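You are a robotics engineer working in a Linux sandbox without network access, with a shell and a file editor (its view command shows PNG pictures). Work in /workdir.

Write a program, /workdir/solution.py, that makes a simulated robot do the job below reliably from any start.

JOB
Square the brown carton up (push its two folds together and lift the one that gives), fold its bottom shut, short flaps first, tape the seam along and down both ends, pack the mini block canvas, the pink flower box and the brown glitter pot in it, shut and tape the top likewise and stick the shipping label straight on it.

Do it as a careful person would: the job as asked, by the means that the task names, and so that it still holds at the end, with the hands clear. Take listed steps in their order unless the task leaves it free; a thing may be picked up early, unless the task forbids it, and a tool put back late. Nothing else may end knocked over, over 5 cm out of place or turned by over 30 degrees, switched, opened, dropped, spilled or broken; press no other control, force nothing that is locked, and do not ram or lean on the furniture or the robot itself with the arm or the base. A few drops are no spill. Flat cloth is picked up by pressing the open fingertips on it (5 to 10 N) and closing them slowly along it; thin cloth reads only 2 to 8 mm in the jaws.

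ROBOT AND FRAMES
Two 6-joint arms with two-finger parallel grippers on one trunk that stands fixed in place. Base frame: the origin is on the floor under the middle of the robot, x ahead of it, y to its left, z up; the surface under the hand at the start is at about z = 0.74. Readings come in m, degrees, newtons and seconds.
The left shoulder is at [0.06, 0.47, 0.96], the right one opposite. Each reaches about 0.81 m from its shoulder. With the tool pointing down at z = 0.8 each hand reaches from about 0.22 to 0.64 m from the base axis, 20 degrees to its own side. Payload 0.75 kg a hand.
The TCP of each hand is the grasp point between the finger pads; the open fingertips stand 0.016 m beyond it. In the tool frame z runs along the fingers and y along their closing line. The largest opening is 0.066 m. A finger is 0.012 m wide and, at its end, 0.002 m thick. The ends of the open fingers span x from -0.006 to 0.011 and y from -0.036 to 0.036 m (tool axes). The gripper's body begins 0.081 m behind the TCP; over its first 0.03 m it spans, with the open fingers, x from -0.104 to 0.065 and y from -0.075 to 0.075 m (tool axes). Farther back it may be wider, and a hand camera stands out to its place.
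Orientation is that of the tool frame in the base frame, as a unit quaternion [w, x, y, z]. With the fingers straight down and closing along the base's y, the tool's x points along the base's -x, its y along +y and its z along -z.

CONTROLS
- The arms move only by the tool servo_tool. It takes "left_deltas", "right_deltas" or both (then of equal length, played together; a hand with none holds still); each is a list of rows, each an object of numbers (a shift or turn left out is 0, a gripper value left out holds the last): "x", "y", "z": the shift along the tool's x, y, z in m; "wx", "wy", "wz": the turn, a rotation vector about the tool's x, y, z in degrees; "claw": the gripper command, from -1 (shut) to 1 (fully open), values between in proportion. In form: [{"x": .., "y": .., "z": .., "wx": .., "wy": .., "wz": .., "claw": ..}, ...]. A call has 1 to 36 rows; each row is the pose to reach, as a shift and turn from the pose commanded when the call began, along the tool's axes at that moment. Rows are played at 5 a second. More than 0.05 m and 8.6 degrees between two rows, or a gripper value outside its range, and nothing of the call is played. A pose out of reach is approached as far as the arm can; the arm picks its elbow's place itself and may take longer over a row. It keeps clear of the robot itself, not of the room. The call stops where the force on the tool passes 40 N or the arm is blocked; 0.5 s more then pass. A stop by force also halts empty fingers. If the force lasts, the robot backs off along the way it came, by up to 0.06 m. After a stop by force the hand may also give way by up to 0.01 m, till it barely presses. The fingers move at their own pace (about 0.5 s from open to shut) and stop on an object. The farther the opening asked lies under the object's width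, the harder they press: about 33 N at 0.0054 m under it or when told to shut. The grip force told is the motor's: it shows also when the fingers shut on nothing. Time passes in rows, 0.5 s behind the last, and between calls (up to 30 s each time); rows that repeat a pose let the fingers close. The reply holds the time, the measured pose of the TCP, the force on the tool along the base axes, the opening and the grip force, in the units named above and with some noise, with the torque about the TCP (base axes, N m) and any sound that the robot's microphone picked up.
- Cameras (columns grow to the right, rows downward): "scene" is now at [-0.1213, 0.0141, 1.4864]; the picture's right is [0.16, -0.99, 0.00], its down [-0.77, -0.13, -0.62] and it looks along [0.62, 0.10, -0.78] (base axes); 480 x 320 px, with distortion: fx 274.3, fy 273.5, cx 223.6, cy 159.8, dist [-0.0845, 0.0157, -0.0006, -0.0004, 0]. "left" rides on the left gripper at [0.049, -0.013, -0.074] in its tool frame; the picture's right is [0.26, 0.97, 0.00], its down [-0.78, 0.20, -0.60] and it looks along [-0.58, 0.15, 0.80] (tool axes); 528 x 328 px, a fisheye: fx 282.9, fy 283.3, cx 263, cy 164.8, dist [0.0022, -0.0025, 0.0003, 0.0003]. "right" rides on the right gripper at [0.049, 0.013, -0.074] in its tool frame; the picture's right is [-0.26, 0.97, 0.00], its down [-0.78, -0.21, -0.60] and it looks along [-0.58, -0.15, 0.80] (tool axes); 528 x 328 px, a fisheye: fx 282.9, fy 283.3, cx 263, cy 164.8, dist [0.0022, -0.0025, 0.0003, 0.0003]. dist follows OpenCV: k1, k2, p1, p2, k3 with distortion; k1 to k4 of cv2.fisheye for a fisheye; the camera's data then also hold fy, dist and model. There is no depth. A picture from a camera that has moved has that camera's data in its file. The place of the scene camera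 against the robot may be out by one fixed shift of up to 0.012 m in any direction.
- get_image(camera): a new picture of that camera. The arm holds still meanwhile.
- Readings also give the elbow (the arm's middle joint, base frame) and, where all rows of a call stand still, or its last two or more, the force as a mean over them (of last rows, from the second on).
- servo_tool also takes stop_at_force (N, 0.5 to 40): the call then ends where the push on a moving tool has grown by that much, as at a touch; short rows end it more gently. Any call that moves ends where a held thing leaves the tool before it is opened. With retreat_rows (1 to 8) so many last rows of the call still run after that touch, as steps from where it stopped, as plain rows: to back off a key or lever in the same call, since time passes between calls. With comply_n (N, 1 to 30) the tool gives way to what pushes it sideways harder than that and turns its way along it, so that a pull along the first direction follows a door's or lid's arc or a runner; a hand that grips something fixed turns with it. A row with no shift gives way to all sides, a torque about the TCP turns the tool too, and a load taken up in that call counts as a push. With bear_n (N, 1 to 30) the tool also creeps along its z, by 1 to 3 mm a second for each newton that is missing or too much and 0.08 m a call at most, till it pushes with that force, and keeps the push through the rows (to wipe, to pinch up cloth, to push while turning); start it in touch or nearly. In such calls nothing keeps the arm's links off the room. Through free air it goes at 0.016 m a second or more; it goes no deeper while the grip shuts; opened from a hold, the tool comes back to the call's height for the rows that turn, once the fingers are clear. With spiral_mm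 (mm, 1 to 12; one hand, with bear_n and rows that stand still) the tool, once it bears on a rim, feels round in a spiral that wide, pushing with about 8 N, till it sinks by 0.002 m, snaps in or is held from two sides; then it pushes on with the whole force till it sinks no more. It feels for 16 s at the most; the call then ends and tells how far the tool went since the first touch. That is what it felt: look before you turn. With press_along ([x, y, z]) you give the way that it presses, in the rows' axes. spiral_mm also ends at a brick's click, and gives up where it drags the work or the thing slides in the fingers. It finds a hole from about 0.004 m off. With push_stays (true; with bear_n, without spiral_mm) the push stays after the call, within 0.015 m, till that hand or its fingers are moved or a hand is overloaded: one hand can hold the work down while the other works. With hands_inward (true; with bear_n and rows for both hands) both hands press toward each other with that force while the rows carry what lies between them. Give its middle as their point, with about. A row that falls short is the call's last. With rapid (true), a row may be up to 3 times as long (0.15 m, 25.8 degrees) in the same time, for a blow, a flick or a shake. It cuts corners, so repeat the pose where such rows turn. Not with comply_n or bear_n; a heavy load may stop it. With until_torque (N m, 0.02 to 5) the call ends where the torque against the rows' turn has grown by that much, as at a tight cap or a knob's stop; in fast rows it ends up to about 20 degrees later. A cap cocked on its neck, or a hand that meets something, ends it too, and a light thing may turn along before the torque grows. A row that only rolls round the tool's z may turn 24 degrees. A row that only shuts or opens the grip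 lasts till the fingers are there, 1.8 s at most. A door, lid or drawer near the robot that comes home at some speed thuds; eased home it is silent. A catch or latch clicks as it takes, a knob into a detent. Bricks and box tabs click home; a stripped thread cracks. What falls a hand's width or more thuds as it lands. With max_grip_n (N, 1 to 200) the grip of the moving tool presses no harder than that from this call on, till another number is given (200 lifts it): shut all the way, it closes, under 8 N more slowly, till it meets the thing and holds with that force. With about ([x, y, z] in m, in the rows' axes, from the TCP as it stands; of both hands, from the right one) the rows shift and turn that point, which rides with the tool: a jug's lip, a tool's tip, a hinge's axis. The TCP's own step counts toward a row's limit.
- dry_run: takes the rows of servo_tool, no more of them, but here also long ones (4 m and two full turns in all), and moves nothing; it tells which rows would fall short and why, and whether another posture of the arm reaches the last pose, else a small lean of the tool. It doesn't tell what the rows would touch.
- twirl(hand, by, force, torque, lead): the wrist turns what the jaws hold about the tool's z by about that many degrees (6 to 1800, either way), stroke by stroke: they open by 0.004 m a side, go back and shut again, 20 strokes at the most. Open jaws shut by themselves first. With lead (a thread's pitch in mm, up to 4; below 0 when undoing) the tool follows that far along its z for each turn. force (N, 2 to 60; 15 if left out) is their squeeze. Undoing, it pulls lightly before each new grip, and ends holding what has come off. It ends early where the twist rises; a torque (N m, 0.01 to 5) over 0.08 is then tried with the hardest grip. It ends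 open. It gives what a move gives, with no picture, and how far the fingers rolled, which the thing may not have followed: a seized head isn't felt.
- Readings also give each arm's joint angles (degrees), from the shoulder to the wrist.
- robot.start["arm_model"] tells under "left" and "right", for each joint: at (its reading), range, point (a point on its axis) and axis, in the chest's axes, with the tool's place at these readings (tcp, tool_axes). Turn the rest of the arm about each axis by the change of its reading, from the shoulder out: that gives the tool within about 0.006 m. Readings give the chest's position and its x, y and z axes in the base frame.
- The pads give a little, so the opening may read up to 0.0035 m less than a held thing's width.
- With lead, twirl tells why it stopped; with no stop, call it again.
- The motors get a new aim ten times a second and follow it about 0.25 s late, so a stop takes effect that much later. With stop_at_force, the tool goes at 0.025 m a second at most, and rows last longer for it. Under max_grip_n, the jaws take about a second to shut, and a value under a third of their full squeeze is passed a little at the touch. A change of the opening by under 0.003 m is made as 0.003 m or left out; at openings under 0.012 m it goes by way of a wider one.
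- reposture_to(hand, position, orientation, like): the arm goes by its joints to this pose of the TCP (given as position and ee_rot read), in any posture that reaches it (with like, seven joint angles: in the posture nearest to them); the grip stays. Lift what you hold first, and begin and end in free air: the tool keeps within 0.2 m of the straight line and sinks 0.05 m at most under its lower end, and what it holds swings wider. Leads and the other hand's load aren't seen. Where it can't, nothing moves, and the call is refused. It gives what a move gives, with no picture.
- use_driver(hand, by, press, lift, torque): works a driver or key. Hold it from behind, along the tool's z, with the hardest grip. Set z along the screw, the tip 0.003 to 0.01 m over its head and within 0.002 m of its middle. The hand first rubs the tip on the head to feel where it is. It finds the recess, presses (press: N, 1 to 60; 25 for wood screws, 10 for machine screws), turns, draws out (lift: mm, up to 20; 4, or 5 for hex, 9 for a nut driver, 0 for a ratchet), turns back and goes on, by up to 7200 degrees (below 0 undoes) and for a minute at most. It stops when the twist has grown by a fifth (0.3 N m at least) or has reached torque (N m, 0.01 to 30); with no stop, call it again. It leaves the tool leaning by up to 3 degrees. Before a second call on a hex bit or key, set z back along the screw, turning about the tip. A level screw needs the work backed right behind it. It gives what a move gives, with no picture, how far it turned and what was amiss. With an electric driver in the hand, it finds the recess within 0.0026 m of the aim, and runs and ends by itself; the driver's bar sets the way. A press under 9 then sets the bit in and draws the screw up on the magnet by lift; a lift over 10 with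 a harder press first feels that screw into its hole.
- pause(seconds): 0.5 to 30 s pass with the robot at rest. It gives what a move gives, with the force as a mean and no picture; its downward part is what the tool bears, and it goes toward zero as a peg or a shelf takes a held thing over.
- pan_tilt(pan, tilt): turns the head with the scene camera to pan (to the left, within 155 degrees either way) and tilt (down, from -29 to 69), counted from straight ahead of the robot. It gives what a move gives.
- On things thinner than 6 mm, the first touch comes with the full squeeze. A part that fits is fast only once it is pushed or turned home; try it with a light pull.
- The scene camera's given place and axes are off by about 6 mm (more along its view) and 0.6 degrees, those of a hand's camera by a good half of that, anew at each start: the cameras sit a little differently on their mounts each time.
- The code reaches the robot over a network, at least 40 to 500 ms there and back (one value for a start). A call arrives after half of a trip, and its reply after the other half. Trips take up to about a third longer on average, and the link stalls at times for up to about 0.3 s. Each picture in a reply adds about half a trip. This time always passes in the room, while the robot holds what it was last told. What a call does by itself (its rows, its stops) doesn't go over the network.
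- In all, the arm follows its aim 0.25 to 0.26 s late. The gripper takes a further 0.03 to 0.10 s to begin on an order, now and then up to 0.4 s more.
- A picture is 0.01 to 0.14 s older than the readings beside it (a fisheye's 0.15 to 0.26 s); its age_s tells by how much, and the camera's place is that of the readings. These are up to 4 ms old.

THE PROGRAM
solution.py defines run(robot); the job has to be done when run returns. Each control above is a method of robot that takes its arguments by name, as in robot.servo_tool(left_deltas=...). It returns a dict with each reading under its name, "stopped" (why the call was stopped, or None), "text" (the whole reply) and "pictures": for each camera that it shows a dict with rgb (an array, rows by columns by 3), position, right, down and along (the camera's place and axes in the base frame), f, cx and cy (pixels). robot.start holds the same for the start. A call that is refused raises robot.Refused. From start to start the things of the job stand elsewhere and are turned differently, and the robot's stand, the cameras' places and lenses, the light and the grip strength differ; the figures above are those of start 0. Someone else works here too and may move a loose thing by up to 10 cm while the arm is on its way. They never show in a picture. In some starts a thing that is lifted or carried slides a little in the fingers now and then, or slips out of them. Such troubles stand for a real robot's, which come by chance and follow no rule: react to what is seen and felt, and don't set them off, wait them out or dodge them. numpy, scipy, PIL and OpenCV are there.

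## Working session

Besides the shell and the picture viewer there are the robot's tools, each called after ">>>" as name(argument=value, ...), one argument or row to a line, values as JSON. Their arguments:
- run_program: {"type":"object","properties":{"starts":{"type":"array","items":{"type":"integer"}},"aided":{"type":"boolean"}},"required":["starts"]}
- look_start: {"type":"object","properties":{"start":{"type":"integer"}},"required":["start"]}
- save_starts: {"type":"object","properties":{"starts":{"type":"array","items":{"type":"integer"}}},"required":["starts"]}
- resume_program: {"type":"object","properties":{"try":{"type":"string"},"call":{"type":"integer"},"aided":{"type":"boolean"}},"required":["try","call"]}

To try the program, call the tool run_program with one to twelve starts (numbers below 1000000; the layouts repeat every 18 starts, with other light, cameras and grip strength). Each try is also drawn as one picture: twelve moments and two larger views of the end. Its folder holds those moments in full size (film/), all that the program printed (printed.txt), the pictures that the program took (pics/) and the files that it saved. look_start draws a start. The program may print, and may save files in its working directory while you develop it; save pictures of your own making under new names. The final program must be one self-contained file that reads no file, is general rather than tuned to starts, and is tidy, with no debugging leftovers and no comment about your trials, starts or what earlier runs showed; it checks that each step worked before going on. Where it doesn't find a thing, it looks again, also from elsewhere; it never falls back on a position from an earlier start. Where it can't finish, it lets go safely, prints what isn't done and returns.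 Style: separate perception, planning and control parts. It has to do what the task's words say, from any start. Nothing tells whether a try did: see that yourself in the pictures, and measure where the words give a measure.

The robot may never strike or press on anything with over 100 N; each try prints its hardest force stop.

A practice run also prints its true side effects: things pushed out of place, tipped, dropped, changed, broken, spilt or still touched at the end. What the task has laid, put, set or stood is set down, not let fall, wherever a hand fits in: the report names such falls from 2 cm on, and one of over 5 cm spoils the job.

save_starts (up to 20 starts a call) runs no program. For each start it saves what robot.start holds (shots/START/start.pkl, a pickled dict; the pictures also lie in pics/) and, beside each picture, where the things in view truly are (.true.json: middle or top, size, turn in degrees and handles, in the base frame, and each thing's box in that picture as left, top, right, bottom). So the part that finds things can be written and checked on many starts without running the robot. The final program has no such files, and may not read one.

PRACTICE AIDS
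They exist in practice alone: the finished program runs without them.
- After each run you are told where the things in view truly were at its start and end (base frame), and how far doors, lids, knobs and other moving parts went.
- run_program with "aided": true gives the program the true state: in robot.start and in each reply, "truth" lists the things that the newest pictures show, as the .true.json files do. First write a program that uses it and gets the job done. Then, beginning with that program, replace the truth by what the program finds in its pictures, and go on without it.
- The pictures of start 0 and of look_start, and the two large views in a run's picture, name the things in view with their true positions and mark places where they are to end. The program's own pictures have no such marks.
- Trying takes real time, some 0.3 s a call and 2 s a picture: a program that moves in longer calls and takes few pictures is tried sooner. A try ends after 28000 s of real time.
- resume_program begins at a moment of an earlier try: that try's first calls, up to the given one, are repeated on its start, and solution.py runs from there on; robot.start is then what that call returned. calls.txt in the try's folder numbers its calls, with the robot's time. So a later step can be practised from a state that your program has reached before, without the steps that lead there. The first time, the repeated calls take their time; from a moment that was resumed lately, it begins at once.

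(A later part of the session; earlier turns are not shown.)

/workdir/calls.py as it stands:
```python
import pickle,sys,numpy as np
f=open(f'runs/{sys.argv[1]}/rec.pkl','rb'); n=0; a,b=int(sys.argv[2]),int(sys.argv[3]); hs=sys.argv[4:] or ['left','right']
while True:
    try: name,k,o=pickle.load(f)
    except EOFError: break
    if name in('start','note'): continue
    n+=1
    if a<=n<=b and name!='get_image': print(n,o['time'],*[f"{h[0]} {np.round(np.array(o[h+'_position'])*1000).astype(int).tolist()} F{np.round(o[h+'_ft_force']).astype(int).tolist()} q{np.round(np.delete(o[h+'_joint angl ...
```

```bash
cd /workdir && python3 calls.py 127_start58 452 470 | cut -c1-210; cat grab.py | head -30; python3 grab.py 1 3 0 0 528 328 127_start58:446,458,474,478,486,499 127_start60:448,481,513
```

```text
452 932.9 l [334 7 776] F[0 -1 3] q[62 46 74 -8 54 71] g51 r [325 -504 1024] F[7 -2 4] q[-9 -31 128 3 62 -13] g66 
453 934.7 l [335 7 775] F[4 -6 3] q[62 46 74 -8 54 71] g66 r [325 -504 1024] F[6 0 5] q[-9 -31 128 3 62 -13] g66 
454 936.4 l [334 8 845] F[0 -1 -7] q[62 40 72 -7 63 70] g66 r [325 -504 1024] F[8 -1 4] q[-9 -31 128 3 62 -13] g66 
455 939.5 l [305 291 1003] F[8 -5 2] q[38 -22 126 -3 55 20] g66 r [325 -504 1024] F[6 -1 4] q[-9 -31 128 3 62 -13] g66 
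457 944.8 l [305 291 1003] F[7 -5 3] q[38 -22 126 -3 55 20] g66 r [293 4 872] F[2 1 4] q[68 34 77 -12 61 54] g66 
459 947.0 l [305 291 1003] F[9 -6 2] q[38 -22 126 -3 55 20] g66 r [331 10 812] F[-6 -10 3] q[64 44 72 -11 56 52] g66 
460 948.9 l [305 291 1003] F[7 -5 1] q[38 -22 126 -3 55 20] g66 r [331 9 778] F[1 1 4] q[64 47 74 -12 51 53] g66 
461 952.1 l [305 291 1003] F[7 -4 3] q[38 -22 126 -3 55 20] g66 r [331 9 774] F[2 3 2] q[64 47 74 -12 51 53] g51 
462 953.8 l [305 291 1003] F[8 -6 2] q[38 -22 126 -3 55 20] g66 r [330 9 817] F[1 1 -7] q[64 42 73 -11 56 52] g49 
463 955.2 l [306 290 1004] F[4 -2 1] q[38 -22 126 -3 55 20] g66 r [330 10 824] F[3 8 2] q[64 42 73 -11 56 52] g28 stopped in row 1 (righ
464 956.8 l [305 290 1003] F[-2 1 -3] q[38 -22 126 -3 55 20] g66 r [325 12 828] F[-5 -11 1] q[65 42 72 -11 58 52] g0 
465 958.8 l [305 290 1003] F[-2 1 -3] q[38 -22 126 -3 55 20] g66 r [325 13 779] F[1 1 4] q[65 47 73 -12 52 53] g0 
466 960.9 l [305 290 1003] F[-3 1 -1] q[38 -22 126 -3 55 20] g66 r [325 12 778] F[-1 1 4] q[64 47 73 -12 52 53] g66 
467 962.6 l [305 290 1003] F[-3 0 -2] q[38 -22 126 -3 55 20] g66 r [326 15 846] F[1 1 -6] q[65 41 70 -11 61 51] g66 
468 964.9 l [305 290 1003] F[-3 2 -2] q[38 -22 126 -3 55 20] g66 r [319 11 934] F[1 2 -7] q[65 34 64 -10 73 49] g66 
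469 971.2 l [305 290 1003] F[-3 2 -2] q[38 -22 126 -3 55 20] g66 r [321 -499 1023] F[7 -2 5] q[-8 -32 129 2 62 -11] g66 
"""grab.py scale cols x0 y0 x1 y1 RUN:n[,n..] ... -> v/a.png from the pictures in rec.pkl"""
import pickle,sys,numpy as np,cv2
def calls(run):
    f=open(f'runs/{run}/rec.pkl','rb'); n=0
    while True:
        try: name,k,o=pickle.load(f)
        except Exception: return
        if name in('start','note'): continue
        n+=1; yield n,name,k,o
if __name__=='__main__':
    sc,cols=float(sys.argv[1]),int(sys.argv[2]); x0,y0,x1,y1=map(int,sys.argv[3:7]); ims=[]
    for a in sys.argv[7:]:
        run,ns=a.split(':'); want=[range(int(v.split('-')[0]),int(v.split('-')[-1])+1) for v in ns.split(',')]
        for n,name,k,o in calls(run):
            if name=='get_image' and any(n in w for w in want):
                im=np.array(o['pictures'][k['camera']]['rgb'])
                im=cv2.resize(im[y0:y1,x0:x1] if k['camera']=='scene' else im,(int((x1-x0)*sc),int((y1-y0)*sc)),interpolation=cv2.INTER_CUBIC)
                ims.append(cv2.putText(im.copy(),f'{run[:3]}/{run[9:]} {n}',(2,12),0,.4,(255,255,0),1))
    ims+=[ims[0]*0]*(-len(ims)%cols)
    cv2.imwrite('v/a.png',np.vstack([np.hstack(ims[i:i+cols]) for i in range(0,len(ims),cols)])[...,::-1])
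```

View /workdir/v/a.png

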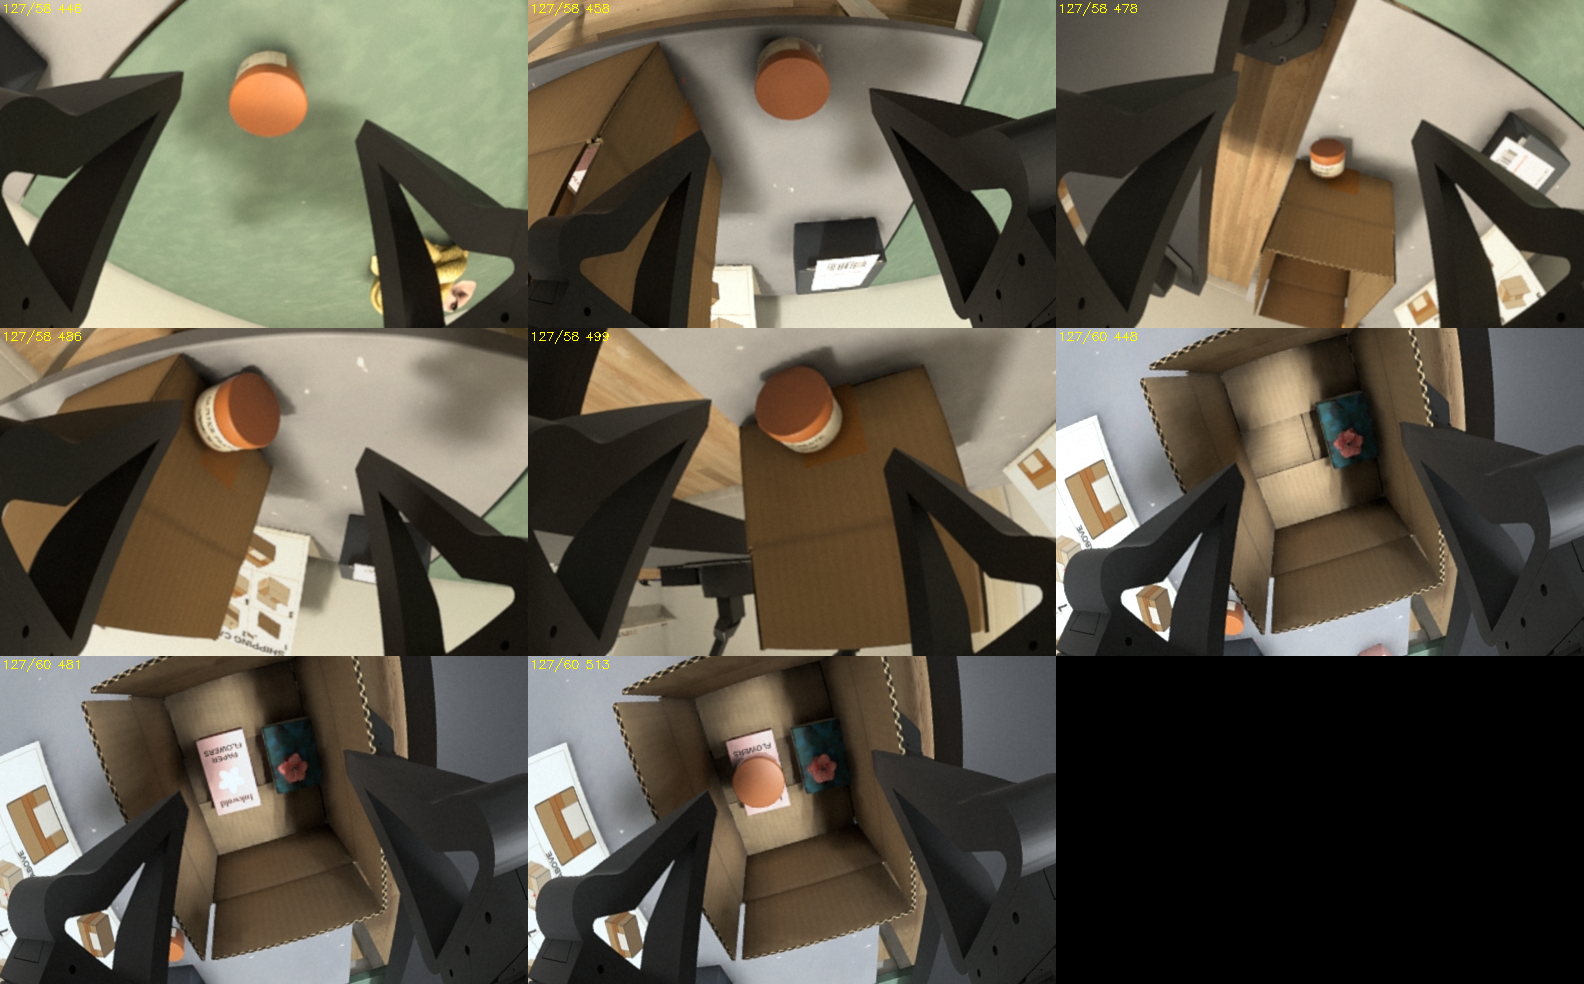

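```bash
cd /workdir && grep -H "held thing left" runs/1[012]*/log.txt | grep TROUBLE | cut -c1-110; grep -H "slipped in the hand" runs/1[12]*/log.txt | grep TROUBLE | cut -c1-100; grep -B8 -A22 "held thing left" runs/127_start61/log.txt | cut -c1-170 | head -60; cat calls.py
```

```text
runs/115_start31/log.txt:TROUBLE n=420 t=794 a hand was stopped (stopped in row 5 (right hand): the held thing
runs/115_start45/log.txt:TROUBLE n=216 t=333 a hand was stopped (stopped in row 6 (right hand): the held thing
runs/126_start55/log.txt:TROUBLE n=443 t=945 a hand was stopped (stopped in row 5 (left hand): the held thing 
runs/127_start58/log.txt:TROUBLE n=463 t=955 a hand was stopped (stopped in row 1 (right hand): the held thing
runs/127_start61/log.txt:TROUBLE n=471 t=945 a hand was stopped (stopped in row 7 (right hand): the held thing
runs/110_start8/log.txt:TROUBLE n=269 t=555 the tape gun has slipped in the hand
runs/111_start12/log.txt:TROUBLE n=303 t=517 the tape gun has slipped in the hand
runs/111_start12/log.txt:TROUBLE n=390 t=658 the tape gun has slipped in the hand
runs/111_start12/log.txt:TROUBLE n=477 t=799 the tape gun has slipped in the hand
runs/111_start17/log.txt:TROUBLE n=235 t=430 the tape gun has slipped in the hand
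runs/111_start17/log.txt:TROUBLE n=323 t=580 the tape gun has slipped in the hand
runs/111_start22/log.txt:TROUBLE n=320 t=556 the tape gun has slipped in the hand
runs/111_start22/log.txt:TROUBLE n=407 t=698 the tape gun has slipped in the hand
runs/111_start27/log.txt:TROUBLE n=248 t=437 the tape gun has slipped in the hand
runs/111_start27/log.txt:TROUBLE n=318 t=546 the tape gun has slipped in the hand
runs/111_start27/log.txt:TROUBLE n=388 t=657 the tape gun has slipped in the hand
runs/115_start34/log.txt:TROUBLE n=582 t=1219 the tape gun has slipped in the hand
runs/115_start44/log.txt:TROUBLE n=593 t=1094 the tape gun has slipped in the hand
runs/126_start50/log.txt:TROUBLE n=603 t=1195 the tape gun has slipped in the hand
runs/126_start50/log.txt:TROUBLE n=664 t=1307 the tape gun has slipped in the hand
runs/127_start61/log.txt:TROUBLE n=678 t=1370 the tape gun has slipped in the hand
runs/127_start62/log.txt:TROUBLE n=289 t=487 the tape gun has slipped in the hand
runs/127_start62/log.txt:TROUBLE n=351 t=584 the tape gun has slipped in the hand
   see n=139 carton [ 0.386 -0.186] 95 s0.80 err[-3. -2. -1.] -0 tilt0 bw=91 lw=89 rw=89
   see n=142 carton [ 0.386 -0.186] 95 s0.76 err[-3. -2. -1.] -0 tilt0 bw=91 lw=89 rw=89
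   recognised n=148 bottom [ 0.389 -0.184] 97 a88 err[-3. -2. -1.] 0 tilt0 bw=92 lBf=61 lw=88 rw=88
   see n=149 carton [ 0.389 -0.184] 98 s0.76 err[-3. -2. -1.] 1 tilt0 bw=92 lBf=61 lw=88 rw=88
   see n=152 carton [ 0.389 -0.185] 98 s0.74 err[-2. -2. -1.] 0 tilt0 bw=92 lBf=61 lw=88 rw=88
   recognised n=158 bottom [ 0.391 -0.187] 100 a88 err[-2. -2. -1.] 1 tilt0 bw=92 lBf=61 lw=88 rBf=54 rw=88
   see n=160 carton [ 0.392 -0.187] 99 s0.81 err[-1. -2. -1.] -1 tilt0 bw=92 lBf=61 lw=88 rBf=54 rw=88
   see n=162 carton [ 0.392 -0.187] 99 s0.78 err[-1. -2. -1.] -0 tilt0 bw=92 lBf=61 lw=88 rBf=54 rw=88
   !! call 165 STOP stopped in row 7 (right hand): the held thing left the tool; the commanded pose is now the measured one
   see n=169 carton [ 0.389 -0.197] 100 s0.78 err[-1. -3. -1.] -0 tilt0 bw=92 lBf=61 lw=88 rBf=106 rw=88
   see n=171 carton [ 0.39  -0.196] 99 s0.74 err[ 1. -2. -1.] -1 tilt0 bw=92 lBf=61 lw=88 rBf=106 rw=88
   !! call 174 STOP stopped in row 7 (right hand): the held thing left the tool; the commanded pose is now the measured one
   see n=179 carton [ 0.385 -0.186] 100 s0.82 err[-1. -2. -1.] -0 tilt0 bw=92 lBf=96 lw=88 rBf=95 rw=88
== fold_long_flaps t=362 n=180
   see n=181 carton [ 0.385 -0.187] 101 s0.82 err[-1. -3. -1.] -0 tilt0 bw=92 lBf=96 lw=88 rBf=95 rw=88
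   see n=182 carton [ 0.385 -0.187] 100 s0.82 err[-1. -3. -1.] -0 tilt0 bw=92 lBf=96 lw=88 rBf=95 rw=88
   hug bottom suit0.8 1.0 [ 0.382 -0.205] 113 [6, 10] 1s
   see n=183 carton [ 0.385 -0.187] 100 s0.82 err[-1. -3. -1.] -0 tilt0 bw=92 lBf=96 lw=88 rBf=95 rw=88
   see n=186 carton [ 0.385 -0.187] 100 s0.78 err[-1. -2. -1.] -0 tilt0 bw=92 lBf=96 lw=88 rBf=95 rw=88
   recognised n=198 bottom [ 0.381 -0.21 ] 115 a90 err[-1. -5. -1.] 1 tilt0 bw=92 lBf=96 rBf=95 rw=88
   see n=199 carton [ 0.381 -0.21 ] 115 s0.82 err[-1. -5. -1.] 1 tilt0 bw=92 lBf=96 rBf=95 rw=88
   see n=202 carton [ 0.38  -0.211] 115 s0.68 err[-1. -5. -1.] 1 tilt0 bw=92 lBf=96 lw=88 rBf=95 rw=88
   see n=212 carton [ 0.401 -0.193] 110 s0.80 err[-3. -3. -1.] 1 tilt0 bBf=47 bw=92 fBf=52 lBf=96 rBf=95 rw=88
   sure 0.57  bBf=47 bw=92 fBf=52 lBf=96 rBf=95 rw=88
== tape t=436 n=213
   see n=214 carton [ 0.401 -0.194] 110 s0.79 err[-3. -3. -1.] 1 tilt0 bBf=47 bw=92 fBf=52 lBf=96 rBf=95 rw=88
   see n=215 carton [ 0.401 -0.194] 110 s0.79 err[-3. -3. -1.] 1 tilt0 bBf=47 bw=92 fBf=52 lBf=96 rBf=95 rw=88
   hug bottom suit0.8 1.0 [ 0.382 -0.205] 113 [6, 10] 1s
   see n=216 carton [ 0.401 -0.193] 110 s0.79 err[-3. -3. -1.] 1 tilt0 bBf=47 bw=92 fBf=52 lBf=96 rBf=95 rw=88
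   see n=220 carton [ 0.401 -0.192] 110 s0.73 err[-3. -1. -1.] 0 tilt0 bBf=47 bw=92 fBf=52 lBf=96 lw=88 rBf=95 rw=88
   recognised n=232 bottom [ 0.38 -0.21] 115 a90 err[-2. -4. -1.] 1 tilt0 bBf=47 bw=92 fBf=52 lBf=96 rBf=95 rw=88
   see n=233 carton [ 0.38 -0.21] 115 s0.78 err[-3. -4. -1.] 1 tilt0 bBf=47 bw=92 fBf=52 lBf=96 rBf=95 rw=88
   see n=235 carton [ 0.381 -0.21 ] 115 s0.71 err[-2. -4. -1.] 1 tilt0 bBf=47 bw=92 fBf=52 lBf=96 lw=88 rBf=95 rw=88
   see n=239 pe gun [ 0.468 -0.492] 6 s0.66
--
   inside {'teal': 44, 'pink': 48, 'orange': 15}
== pack_pot t=906 n=450
   see n=451 carton [ 0.381 -0.184] 98 s0.81 err[-6. -1.  2.] -0 tilt0 bBf=90 bw=92 rBf=90 rw=88
   see n=452 er pot [0.337 0.159] -60 s0.76 err[-3. -3.  0.] 0
   see n=454 er pot* [0.341 0.161] -60 s0.85 err[ 1. -1.  0.] 0
   see n=464 er pot [0.33  0.014] 0 s0.71 err[-3. -2.  0.] 0
   choose 0.51 [np.float64(15.0), 12] 0s
   see n=466 er pot* [0.33  0.014] 0 s0.73 err[-3. -2.  0.] 0
   !! call 471 STOP stopped in row 7 (right hand): the held thing left the tool; the commanded pose is now the measured one
TROUBLE n=471 t=945 a hand was stopped (stopped in row 7 (right hand): the held thing left the tool; the commanded pose is now the measured one)
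   see n=478 carton [ 0.381 -0.184] 98 s0.81 err[-6. -1.  2.] -0 tilt0 bw=92 lw=88 rBf=90 rw=88
   recovered n=478
   see n=479 carton [ 0.381 -0.184] 98 s0.81 err[-6. -1.  2.] -0 tilt0 bw=92 lw=88 rBf=90 rw=88
   inside {'teal': 43, 'pink': 48, 'orange': 15}
   see n=483 er pot [0.314 0.039] 0 s0.72 err[-3. -3.  0.] 0
   see n=484 carton [ 0.381 -0.184] 98 s0.81 err[-6. -1.  2.] -0 tilt0 bBf=90 bw=92 rBf=90 rw=88
   see n=485 er pot [0.314 0.039] 0 s0.71 err[-3. -3.  0.] 0
   see n=487 er pot* [0.317 0.04 ] 0 s0.82 err[-0. -2.  0.] 0
   see n=497 er pot [0.332 0.016] 0 s0.71 err[-3. -2.  0.] 0
   choose 0.6 [np.float64(15.0), 12] 0s
   see n=499 er pot* [0.332 0.015] 0 s0.73 err[-3. -3.  0.] 0
   see n=506 er pot [ 0.391 -0.002] 0 s0.73 err[-2. -1.  0.] 0
   choose -1.44 [np.float64(15.0), 12] 0s
TROUBLE n=506 t=1018 the hands have no room or no reach for it
   see n=507 carton [ 0.381 -0.184] 98 s0.81 err[-6. -1.  2.] -0 tilt0 bw=92 lw=88 rBf=90 rw=88
import pickle,sys,numpy as np
f=open(f'runs/{sys.argv[1]}/rec.pkl','rb'); n=0; a,b=int(sys.argv[2]),int(sys.argv[3]); hs=sys.argv[4:] or ['left','right']
while True:
    try: name,k,o=pickle.load(f)
    except EOFError: break
    if name in('start','note'): continue
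    n+=1
    if a<=n<=b and name!='get_image': print(n,o['time'],*[f"{h[0]} {np.round(np.array(o[h+'_position'])*1000).astype(int).tolist()} F{np.round(o[h+'_ft_force']).astype(int).tolist()} q{np.round(np.delete(o[h+'_joint angles'],2)).astype(int).tolist()} g{o[h+'_finger_gap']*1000:.0f}".replace(', ',' ') for h in hs],(o['stopped'] or '')[:22],*[l for l in o['text'].splitlines() if l.startswith('heard')])
```

```bash
cd /workdir && sed -n '/== tape t/,/== turn_up_top/p' runs/127_start60/log.txt | cut -c1-170 | head -48; sed -n 124,234p src/ways.py
```

```text
== tape t=360 n=196
   see n=197 carton [ 0.383 -0.206] 115 s0.83 err[ 3.  1. -1.] 1 tilt0 bBf=48 bw=92 fBf=52 lBf=95 lw=88 rBf=97 rw=88
   see n=198 carton [ 0.383 -0.206] 115 s0.83 err[ 3.  1. -1.] 1 tilt0 bBf=48 bw=92 fBf=52 lBf=95 lw=88 rBf=97 rw=88
   see n=200 carton [ 0.383 -0.205] 115 s0.74 err[ 3.  2. -1.] 1 tilt0 bBf=48 bw=92 fBf=52 lBf=95 lw=88 rBf=97 rw=88
   see n=204 pe gun [ 0.484 -0.403] -9 s0.48
   see n=206 pe gun* [ 0.487 -0.4  ] -9 s0.65 err[7. 6. 0.] 0
   gun slip [-7.  0. -1.] 0 true lean 2 [-9. -6. -3.]
   see n=214 carton [ 0.399 -0.202] 120 s0.60 err[-5. -1. -0.] 1 tilt0 bBf=90 bw=92 fBf=90 lBf=95 lw=88 rw=88
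   roll [-0.085  0.035 70.   ] -> [-84.   3.  39.] [ 0. -1.  0.]  
   gun slip [-3.  0.  1.] 0 true lean 2 [-4.  1.  1.]
   roll steer -> [n27 d12] []
   TP  box [ 410. -183.  876.] yaw126.4 up[-0. -0.] roller [-94. -25.  36.] tilt71 |d|95 btf=9 
   roll [-0.15  -0.053 77.     0.     0.    -0.003 -6.   ] -> [-151.  -11.  -48.] [-0.  0.  1.]  
   roll [-0.126 -0.053 77.     0.     0.    -0.003 -6.   ] -> [-126.  -11.  -50.] [ 9.  3. -5.]  
   roll [-0.126 -0.053 77.     6.     0.    -0.003 -6.   ] -> [-117.  -10.  -51.] [11.  2. -2.]  
   roll [-0.125 -0.053 78.     7.     0.    -0.003 -7.   ] -> [-112.   -9.  -51.] [ 6. -2. -9.]  
   roll [ -0.12   -0.053  78.      7.      0.     -0.003 -10.   ] -> [-108.  -10.  -51.] [ -4. -11.  -6.]  
   roll [-0.118 -0.05  77.     6.     1.5   -0.004 -6.   ] -> [-108.   -6.  -45.] [11.  3. -4.]  
   roll [-0.118 -0.042 77.     6.     1.5   -0.005 -6.   ] -> [-107.   -9.  -39.] [  5.  -2. -12.]  
   roll [-0.118 -0.03  77.     6.     1.5   -0.007 -4.   ] -> [-107.  -12.  -26.] [  6.  -0. -12.]  
   roll [-0.118 -0.018 77.     6.     1.5   -0.008 -2.   ] -> [-108.  -12.  -14.] [  5.  -1. -10.]  
   TP  box [ 409. -183.  876.] yaw126.5 up[-0. -0.] roller [-122.  -29.  -15.] tilt76 |d|95 btf=9 
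   roll [-0.062  0.012 68.     2.    -7.    -0.001] -> [-61. -14.  10.] [-3. -3. -1.]  
TROUBLE n=231 t=418 the tape does not stick
   !! call 236 STOP stopped in row 2 (left hand): the force on the tool passed its limit at 40 N (the readings are from after the 
   gun slip [-7.  0.  2.] 12 true lean 7 [-7. -5. -2.]
   see n=247 pe gun [ 0.489 -0.481] -11 s0.68 err[5. 4. 0.] 1
   see n=248 carton [ 0.408 -0.183] 129 s0.84 err[ 4.  1. -1.] 2 tilt0 bBf=53 bw=92 fBf=53 lBf=95 lw=88 rBf=97
   recovered n=248
   see n=249 carton [ 0.408 -0.183] 129 s0.83 err[ 4.  1. -1.] 2 tilt0 bBf=53 bw=92 fBf=53 lBf=95 lw=88 rBf=97
   see n=250 carton [ 0.408 -0.183] 129 s0.83 err[ 4.  1. -1.] 2 tilt0 bBf=53 bw=92 fBf=53 lBf=95 lw=88 rBf=97
   hug bottom suit1.0 0.01 [ 0.382 -0.205] 113 [6, 13] 2s
   see n=251 carton [ 0.409 -0.183] 129 s0.83 err[ 4.  1. -1.] 2 tilt0 bBf=53 bw=92 fBf=53 lBf=95 lw=88 rBf=97
   see n=255 carton [ 0.408 -0.182] 129 s0.76 err[ 3.  2. -1.] 2 tilt0 bBf=53 bw=92 fBf=53 lBf=95 lw=88 rBf=97
   recognised n=267 bottom [ 0.383 -0.208] 113 a90 err[ 3.  2. -1.] 1 tilt0 bBf=53 bw=91 fBf=53 lBf=95 lw=89 rBf=97
   see n=268 carton [ 0.383 -0.208] 113 s0.81 err[ 3.  2. -1.] 1 tilt0 bBf=53 bw=91 fBf=53 lBf=95 lw=89 rBf=97
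   see n=270 carton [ 0.383 -0.208] 113 s0.71 err[ 3.  2. -1.] 1 tilt0 bBf=53 bw=91 fBf=53 lBf=95 lw=89 rBf=97
   see n=274 pe gun [ 0.488 -0.481] -12 s0.67 err[4. 4. 0.] 0
   see n=276 pe gun* [ 0.487 -0.48 ] -12 s0.63 err[3. 5. 0.] 0
   gun slip [-5.  0. -0.] 12 true lean 2 [-7. -7. -2.]
   see n=284 carton [ 0.382 -0.207] 113 s0.67 err[ 2.  3. -1.] 1 tilt0 bBf=91 bw=91 fBf=90 lBf=95 lw=89
   roll [-0.085  0.035 70.   ] -> [-82.   2.  37.] [-0. -2. -1.]  
   gun slip [-1.  0.  1.] 0 true lean 1 [-1.  1.  0.]
   roll steer -> [n7 d7] []
   TP  box [ 381. -210.  876.] yaw112.0 up[0. 0.] roller [-78.   8.  33.] tilt72 |d|95  
   roll [-0.15  -0.053 77.     0.     0.    -0.003 -6.   ] -> [-149.   -7.  -49.] [-1. -0.  0.]  
   roll [-0.126 -0.053 77.     0.     0.    -0.003 -6.   ] -> [-130.   -9.  -50.] [-2. -5. -6.]  
   roll [-0.126 -0.053 77.     6.     0.    -0.003 -6.   ] -> [-121.   -7.  -50.] [-5. -9. -6.]   rip
def on_flap(out, hinge, angle, radius, off):
    """A point outside a flap that is folded in by angle, and the flap's outward normal."""
    normal = out * cos(angle) + Z * sin(angle)
    return hinge + (Z * cos(angle) - out * sin(angle)) * radius + normal * off, normal


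def pushing_flap(out, hinge, angle, radius, lean, off=0.002, force=0.0):
    """Open fingers side by side on a flap. They do not slide on it as long as they are about square to it."""
    p, normal = on_flap(out, hinge, angle, radius, off)
    tip = np.interp(angle + lean - 90, (-25, 25), (-0.003, 0.0065)), 0, 0.016
    return tip_at(p, tool(bearing(-out), lean), tip, OPEN, -normal * force)


def flap_force(angle):
    return np.interp(angle, (0, 15, 60, 90), (0, 4.7, 4.7, 6))


def counter_force(angle):
    """What the other hand has to bear of the push on a flap."""
    return flap_force(angle) * max(0.0, cos(angle) - 0.2 * sin(angle))


def folding_short(carton, hand):
    """A hand pushes in the short flap on its side; the other hand holds against it, near the hinge of the other one.

    The carton would shear or tip if the fingers slid, so both hands begin square to the card.
    """
    out, angles = carton.along * SIDE[hand], range(0, 96, 5)
    standing = carton.flaps[carton.upper, "short"][HANDS.index(OTHER[hand])] < 15

    def pushing(angle, off=0.002, force=0.0):
        lean = np.interp(angle, (8, 45), (81, 45))
        radius = np.interp(angle, (58, 82), (0.064, 0.042))
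        return pushing_flap(out, carton.at(SIDE[hand] * (END - BOARD / 2), 0, SHORT_HINGE), angle, radius, lean, off, force)

    def holding(off, force=0.0):
        hinge = carton.at(-SIDE[hand] * END, 0, SHORT_HINGE)
        return pushing_flap(-out, hinge, 0, 0.028 if standing else -0.012, 81, off, force)

    def hands(pushes, holds, **pace):
        return leg(**{hand: pushes, OTHER[hand]: holds}, **pace)

    return [hands(pushing(0, 0.03), holding(0.03)), hands(pushing(0), holding(0), step=0.01, hold=1),
            hands([pushing(a, force=flap_force(a)) for a in angles], [holding(0, counter_force(a)) for a in angles], step=0.01, hold=2),
            leg(**{hand: [pushing(a) for a in range(95, 39, -11)]}, step=0.015),
            hands(shifted(pushing(40), (out + Z) * 0.06), holding(0.035))]


def pinching(carton, side, gap, z):
    """The fingers astride an end wall. From above they come farther out, so as to meet the flap's face and not its edge."""
    s = END - BOARD / 2 + np.interp(gap, (0.04, OPEN), (0.004, 0.013)) - gap / 2 + 0.012 * ramp(z, 0, 0.03)
    return tip_at(carton.at(side * s, 0.01, SHORT_HINGE + z), tool(carton.yaw - 90, 8), (0.002, 0, 0.015), gap)


def creasing(carton, side):
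    """The right hand pinches a short flap against its wall, after which it stays below the long flaps."""
    def pose(gap, z):
        return pinching(carton, side, gap, z)

    return [leg(right=pose(OPEN, 0.12)), leg(right=pose(OPEN, 0.03)),
            leg(right=[pose(OPEN, 0), pose(OPEN, -0.03)], step=0.01, hold=1),
            leg(right=[pose(gap, -0.03) for gap in np.linspace(0.06, 0.02, 7)]), leg(right=pose(0.011, -0.03), hold=12),
            leg(right=[pose(gap, -0.025) for gap in np.linspace(0.016, OPEN, 6)] + [pose(OPEN, 0.03), pose(OPEN, 0.12)], step=0.02)]


def folding_long(carton):
    """The right hand pushes the near long flap in and holds it down; then the left hand pushes in the far one.

    Before that the left hand holds against the right one, low on the far flap.
    """
    away, angles = np.cross(carton.along, Z), range(0, 91, 5)

    def near(angle, off=0.002, force=0.0):
        return pushing_flap(-away, carton.at(0.04, BOARD / 2 - FLANK, LONG_HINGE), angle, 0.064, np.clip(86 - angle, 10, 76), off, force)

    def far(angle, radius=0.062, off=0.003, force=0.0):
        p, normal = on_flap(away, carton.at(0.055, FLANK - BOARD / 2, LONG_HINGE), angle, radius, off)
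        return tip_at(p, tool(max(carton.yaw + 150, 262), np.interp(angle, (0, 90), (72, 60))), SHUT_TIP, 0.0, -normal * force)

    return [leg(shifted(far(0, off=0.035), carton.along * 0.08 + Z * 0.02), shifted(near(0, 0.02), Z * 0.05)),
            leg(far(0, 0.038, 0.025), near(0, 0.015)), leg(far(0, 0.038), near(0), step=0.008, hold=1),
            leg([far(0, 0.038, force=counter_force(a)) for a in angles], [near(a, force=flap_force(a)) for a in angles], step=0.008),
            leg([far(0, 0.038, 0.012), far(0, off=0.012)], [near(90, force=7)] * 2, step=0.012),
            leg(left=[far(a, force=np.interp(a, (0, 15, 45, 70), (0, 8.5, 7, 5.7))) for a in angles[:-1]], step=0.008, hold=2),
            leg([far(a) for a in range(80, 29, -10)], [near(a) for a in range(80, 29, -10)], step=0.012),
            leg(shifted(far(30), away * 0.02 + carton.along * 0.05 + Z * 0.08),
                shifted(near(30), -away * 0.02 - carton.along * 0.05 + Z * 0.08))]


def folding(carton):
    return folding_short(carton, "left") + folding_short(carton, "right")


def holding_shut(carton, z, force=0.0):
    """The left hand's open fingers astride the seam, so far from the left end that the gun does not tip the carton."""
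    return tip_at(carton.at(0.048, 0, LID + z), tool(min(carton.yaw + 180, 277), 52), (0.0065, 0, 0.016), OPEN, -Z * force)


def holding_corner(carton, z, force=0.0):
    """The left hand's shut fingers on the far left corner, where the gun can pass them."""
    return tip_at(carton.at(0.065, 0.062, LID + z), tool(carton.yaw + 145, 60), (0.0065, 0, 0.014), 0.0, -Z * force)


def pressing_shut(carton):
    return [leg(left=holding_shut(carton, 0.1)), leg(left=holding_shut(carton, 0.055)),
            leg(left=[holding_shut(carton, 0.02, 5), holding_shut(carton, 0, 13)], step=0.008, hold=2)]


def pressing_corner(carton):
    return [leg(left=[holding_corner(carton, 0), holding_corner(carton, 0, 16)], step=0.008, hold=2)]
```

```bash
cd /workdir && grep -m2 "pe gun" runs/127_start60/log.txt runs/123_start24/log.txt | cut -c1-150; for d in runs/12[367]_*; do echo -n "${d#runs/} "; grep "pe gun " $d/log.txt | head -2 | awk '{printf "%s %s %s %s | ",$5,$6,$7,$8}'; echo; done; cat t_room.py; cat src/route.py
```

```text
runs/127_start60/log.txt:   see n=49 pe gun [ 0.475 -0.396] 4 s0.73 err[3. 5. 0.] 0
runs/127_start60/log.txt:   see n=204 pe gun [ 0.484 -0.403] -9 s0.48
runs/123_start24/log.txt:   see n=49 pe gun [ 0.475 -0.395] 4 s0.76 err[3. 6. 0.] 0
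runs/123_start24/log.txt:   see n=186 pe gun [ 0.483 -0.399] -8 s0.54
123_start109 [ 0.407 -0.529] 12 | [ 0.407 -0.529] 12 | 
123_start113 [ 0.451 -0.485] 16 | [ 0.451 -0.485] 15 | 
123_start144 [ 0.528 -0.465] -4 | [ 0.527 -0.465] -4 | 
123_start177 [ 0.455 -0.514] 10 | [ 0.455 -0.514] 10 | 
123_start24 [ 0.475 -0.395] 4 | [ 0.483 -0.399] -8 | 
123_start45 [ 0.465 -0.512] 10 | [ 0.465 -0.513] 10 | 
126_start46 [ 0.457 -0.511] 9 | 
126_start47 [ 0.418 -0.554] 10 | [ 0.419 -0.554] 10 | 
126_start48 [ 0.525 -0.546] 24 | [ 0.524 -0.546] 24 | 
126_start49 [ 0.416 -0.556] 11 | [ 0.416 -0.556] 11 | 
126_start50 [ 0.471 -0.487] 16 | [ 0.471 -0.486] 17 | 
126_start51 [ 0.454 -0.516] 10 | 
126_start52 [ 0.412 -0.525] 24 | [ 0.412 -0.525] 24 | 
126_start53 [ 0.459 -0.512] 9 | [ 0.459 -0.512] 10 | 
126_start54 [ 0.529 -0.465] -4 | [ 0.529 -0.465] -4 | 
126_start55 [ 0.409 -0.532] 13 | [ 0.409 -0.532] 13 | 
126_start56 [ 0.537 -0.424] 2 | [ 0.537 -0.424] 2 | 
126_start57 [ 0.414 -0.561] 10 | [ 0.414 -0.561] 10 | 
127_start58 [ 0.511 -0.604] 11 | [ 0.511 -0.604] 10 | 
127_start59 [ 0.449 -0.486] 15 | [ 0.449 -0.486] 15 | 
127_start60 [ 0.475 -0.396] 4 | [ 0.484 -0.403] -9 | 
127_start61 [ 0.467 -0.492] 5 | [ 0.468 -0.492] 6 | 
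127_start62 [ 0.471 -0.48 ] | [ 0.471 -0.48 ] | 
127_start63 [ 0.465 -0.511] 10 | [ 0.465 -0.511] 10 | 
import tt,time,sys
from t_mask import *
GUNS={0:(.53,-.47,0),2:(.535,-.43,2),3:(.42,-.56,9),4:(.514,-.611,10),5:(.45,-.487,15),6:(.472,-.401,4),7:(.476,-.485,6),8:(.477,-.476,7),9:(.468,-.511,8)}
class Fake(Job):
    def __init__(s,k):
        s.planner=Planner({h:Arm(h) for h in HANDS}); s.things={}; T=tt.truths(k); t=T['brown carton']; s.o=''
        s.note(CARTON,Flat(at_height(np.array(t['centre'])+.08*heading(t['yaw']),TABLE),t['yaw']+180))
        g=T.get('red tape gun'); g=(*g['centre'][:2],g['yaw']) if g else GUNS.get(k,(.48,t['centre'][1]-.41,8)); s.note(GUN,Gun.lying(vec(*g[:2],0),g[2]))
        for n in ITEMS: s.note(n,Item(at_height(T[n]['centre'],TABLE),T[n]['yaw']+90,n))
        l=T.get('shipping label'); 
        if l: s.note(LABEL,Label(vec(*l['centre']),l['yaw']+90))
    def find(s,n,*a,**k): return s.things[n]
    def move_item(s,h,n,places):
        v,(g,*how)=moving(s.planner,h,s.things[n],places); s.note(n,g); s.o+=f' {n[-3:]}>{g.p[0]*100:.0f},{g.p[1]*100:.0f}'+(f'({v:.1f})' if v<.5 else '')
    def drag_carton(s,g):
        v=max(s.planner.worth(dragging(s.carton,g,12,{"left":a,"right":a-.23}),(CARTON,"table")) for a in (.13,.155)); s.note(CARTON,g); s.o+=f' D{g.p[0]*100:.0f},{g.p[1]*100:.0f},{g.yaw}'+(f'({v:.1f})' if v<.5 else '')
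for k in map(int,sys.argv[1:]) if __name__=="__main__" else ():
    j=Fake(k); t0=time.time()
    try: j.make_room()
    except Trouble as e: j.o+=str(e)
    v,a=j.planner.best([(abs(sp)*3+i/10,sp,SQUARING_GOAL+by) for sp in (0,.02,-.02,.035,-.035) for i,by in enumerate((ZERO,Y*.015,-X*.015))],lambda *h:squaring(j.carton,*h),('table',CARTON))
    print(k,j.o,f'sq{v:.1f} {time.time()-t0:.0f}s',flush=True)
# ======================================================================================
# Planning: reach, clearance and routes
# ======================================================================================

PALM = np.vstack([Block.spanning(low, high).points(0.026) for low, high in (
    ((-0.023, -0.075, -0.10), (0.023, 0.075, -0.075)),  # rail
    ((0.038, -0.025, -0.095), (0.063, 0.025, -0.072)),  # camera
    ((-0.12, -0.026, -0.14), (-0.065, 0.026, -0.095)),  # bracket
    ((-0.04, -0.026, -0.2), (0.02, 0.026, -0.125)))])  # body
FINGER = np.array([(0.0065, 0.001, 0.015), (-0.003, 0.001, 0.015), (0.002, 0.008, 0.0), (0.002, 0.014, -0.018),
                   (0.014, 0.004, -0.018), (-0.015, 0.004, -0.018), (0, 0.023, -0.04), (0.03, 0.01, -0.055),
                   (-0.031, 0.01, -0.058), (0, 0.038, -0.057)])
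HOME = {"left": Pose(vec(0.30, 0.30, 1.0), tool(-25, 20)), "right": Pose(vec(0.32, -0.50, 1.02), tool(0, 20))}

# The joint angles along a way, how far they stay inside their ranges (degrees) and how far the arm stays off things (m).
Track = namedtuple("Track", "joints margin clearance")

# A plan is a list of legs: for each hand that moves its poses, which the hands pass in step; and how fast.
Leg = namedtuple("Leg", "ways pace")


def leg(left=None, right=None, **pace):
    return Leg({hand: way if isinstance(way, list) else [way] for hand, way in zip(HANDS, (left, right)) if way}, pace)


def both(way_of, **pace):
    return leg(way_of("left"), way_of("right"), **pace)


def joined(plan):
    ways = {hand: [pose for part in plan for pose in part.ways.get(hand, [])] for hand in HANDS}
    return {hand: poses for hand, poses in ways.items() if poses}


def looking(hand, eye, target, roll=0.0):
    """The pose in which the hand's camera is at eye and has the target just beyond the fingertips."""
    d = unit(target - eye)
    sight = unit(vec(-0.42, 0.14 * SIDE[hand], 0.9))
    R = tool(bearing(d), math.degrees(math.acos(-d[2])), roll) @ rot(np.cross(sight, Z), math.degrees(math.acos(sight[2])))
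    return tip_at(eye, R, (0.049, -0.013 * SIDE[hand], -0.074), OPEN)


def joint_line(start, end, count=41):
    """A line between two postures on which the forearm rolls only while the wrist is bent."""
    t = np.linspace(0, 1, count)
    line = start + (end - start) * t[:, None]
    if np.abs(line[:, 4]).max() < 20 and abs(end[3] - start[3]) > 10:
        line[:, 4] += np.copysign(25, line[count // 2, 4]) * np.sin(np.pi * t)
    rolled = np.cumsum(np.clip(np.abs(line[:, 4]) - 6, 0.01, 20) * (t > 0))
    lag = (rolled / rolled[-1] - t) * (end[3] - start[3])
    line[:, 3] += lag
    line[:, 5] = np.clip(line[:, 5] - lag, -172, 172)
    line[[0, -1]] = start, end
    return line


class Planner:
    """Knows what stands where, and judges ways for the hands by their reach and their clearance."""

    def __init__(self, arms):
        self.arms = arms
        self.load = {hand: np.zeros((0, 3)) for hand in HANDS}
        self.things = {"table": [Block.spanning((0, -2, 0), (2, 2, TABLE))],
                       "platform": [Block.spanning((-1, -2, 0), (0.2, 2, 0.83))]}

    def blocks(self, ignore=()):
        return [block for name, blocks in self.things.items() if name not in ignore for block in blocks]

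    def room(self, points, ignore=()):
        return min(block.distance(points).min() for block in self.blocks(ignore))

    def body(self, hand, q, gap):
        """Points of the hand, its load and the arm, and how thick they are there."""
        p, R, joints, _ = self.arms[hand].chain(q)
        finger = FINGER + Y * gap / 2
        points = p + np.vstack([PALM, finger, finger * (1, -1, 1), self.load[hand]]) @ R.T
        links = np.vstack([np.linspace(joints[3], joints[2], 8), np.linspace(joints[2], joints[1], 8)[1:5]])
        return np.vstack([points, links]), np.r_[np.zeros(len(points)), np.full(len(links), 0.035)]

    def clearance(self, hand, line, gaps, ignore=(), other=None):
        """How near the arm comes to things, and to the other arm if its body is given, along a line of postures."""
        bodies = [self.body(hand, q, gap) for q, gap in zip(line, np.broadcast_to(gaps, len(line)))]
        points, thick = np.vstack([b[0] for b in bodies]), np.concatenate([b[1] for b in bodies])
        least = min((block.distance(points) - thick).min() for block in self.blocks(ignore))
        if other is not None:
            least = min(least, (cdist(points, other[0]) - thick[:, None] - other[1]).min() - 0.012)
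        return least

    def track(self, hand, poses, now=None, ignore=None):
        """The better posture for passing through the poses; things are minded, but for the ignored, if any are named."""
        arm, tracks = self.arms[hand], []
        gap, places, gaps = OPEN, [], []
        for a, b in zip(poses[:1] + poses, poses):
            gap, n = gap if b.gap is None else b.gap, pieces(a, b, 0.02, 5)
            places += [between(a, b, (k + 1) / n) for k in range(n)]
            gaps += [gap] * n
        first = arm.ik(*places[0])
        for q in (first, arm.flipped(first)):
            line, margin = [], 1e3
            for place in places:
                last, q = q, arm.ik(*place, q)
                margin = min(margin, arm.margin(q), 45 - np.abs(q - last).max())
                line.append(q)
            tracks.append(Track(line, margin, 1.0))
        best = max(tracks, key=lambda t: min(t.margin, 12) - 0.03 * abs(t.joints[0][3])
                   - (0 if now is None else 0.01 * np.abs(t.joints[0] - now).max()))
        if ignore is None or best.margin < 0:
            return best
        return best._replace(clearance=self.clearance(hand, best.joints, gaps, ignore))

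    def worth(self, plan, ignore=(), floor=-np.inf):
        """1 for a plan with room to spare; below 0 for one that is out of reach or runs into something."""
        value = 1.0
        for hand, poses in joined(plan).items():
            track = self.track(hand, poses, ignore=ignore)
            value = min(value, (track.margin - 2) / 10, (track.margin - 2) / 3, track.clearance / 0.012)
            if value <= floor:
                break
        return value

    def best(self, options, make, ignore=()):
        """Of the options (cost, arguments for make), the one whose plan is worth most: its worth and its arguments."""
        chosen, top = None, -np.inf
        for cost, *arguments in sorted(options, key=lambda option: option[0]):
            if 1 - cost <= top + 0.05:
                break
            value = self.worth(make(*arguments), ignore, top + cost)
            if value - cost > top:
                chosen, top = (value, arguments), value - cost
        return chosen

    def route(self, hand, start, end, gap, other):
        """Postures to pass on the way between two others, so as to keep off things and off the other arm."""
        arm = self.arms[hand]

        def beside(q):
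            p, R = arm.fk(q)
            near = [arm.ik(p + by, R, q) for by in (Z * 0.07, Z * 0.04 - R[:, 2] * 0.08, Z * 0.15, Z * 0.12 - R[:, 2] * 0.12)]
            return [[]] + [[v] for v in near if arm.margin(v) > 3 and np.abs(v - q).max() < 70]

        def leg(a, b):
            key = a.tobytes() + b.tobytes()
            if key not in known:
                known[key] = self.clearance(hand, joint_line(a, b, 21), gap, other=other)
            return known[key]

        known, chosen, top = {}, None, -np.inf
        home = arm.ik(*HOME[hand][:2])
        high = arm.ik(HOME[hand].p + Z * 0.12, HOME[hand].R)
        wanted = min(0.025, self.clearance(hand, [start, end], gap, other=other) - 0.002)
        for middle, first, last in itertools.product(([], [home], [high]), beside(start), beside(end)):
            stops = [start] + first + middle + last + [end]
            least = np.inf
            for a, b in zip(stops, stops[1:]):
                least = min(least, leg(a, b))
                if least <= top:
                    break
            if least > top:
                chosen, top = stops[1:], least
            if top >= wanted:
                break
        return chosen
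```

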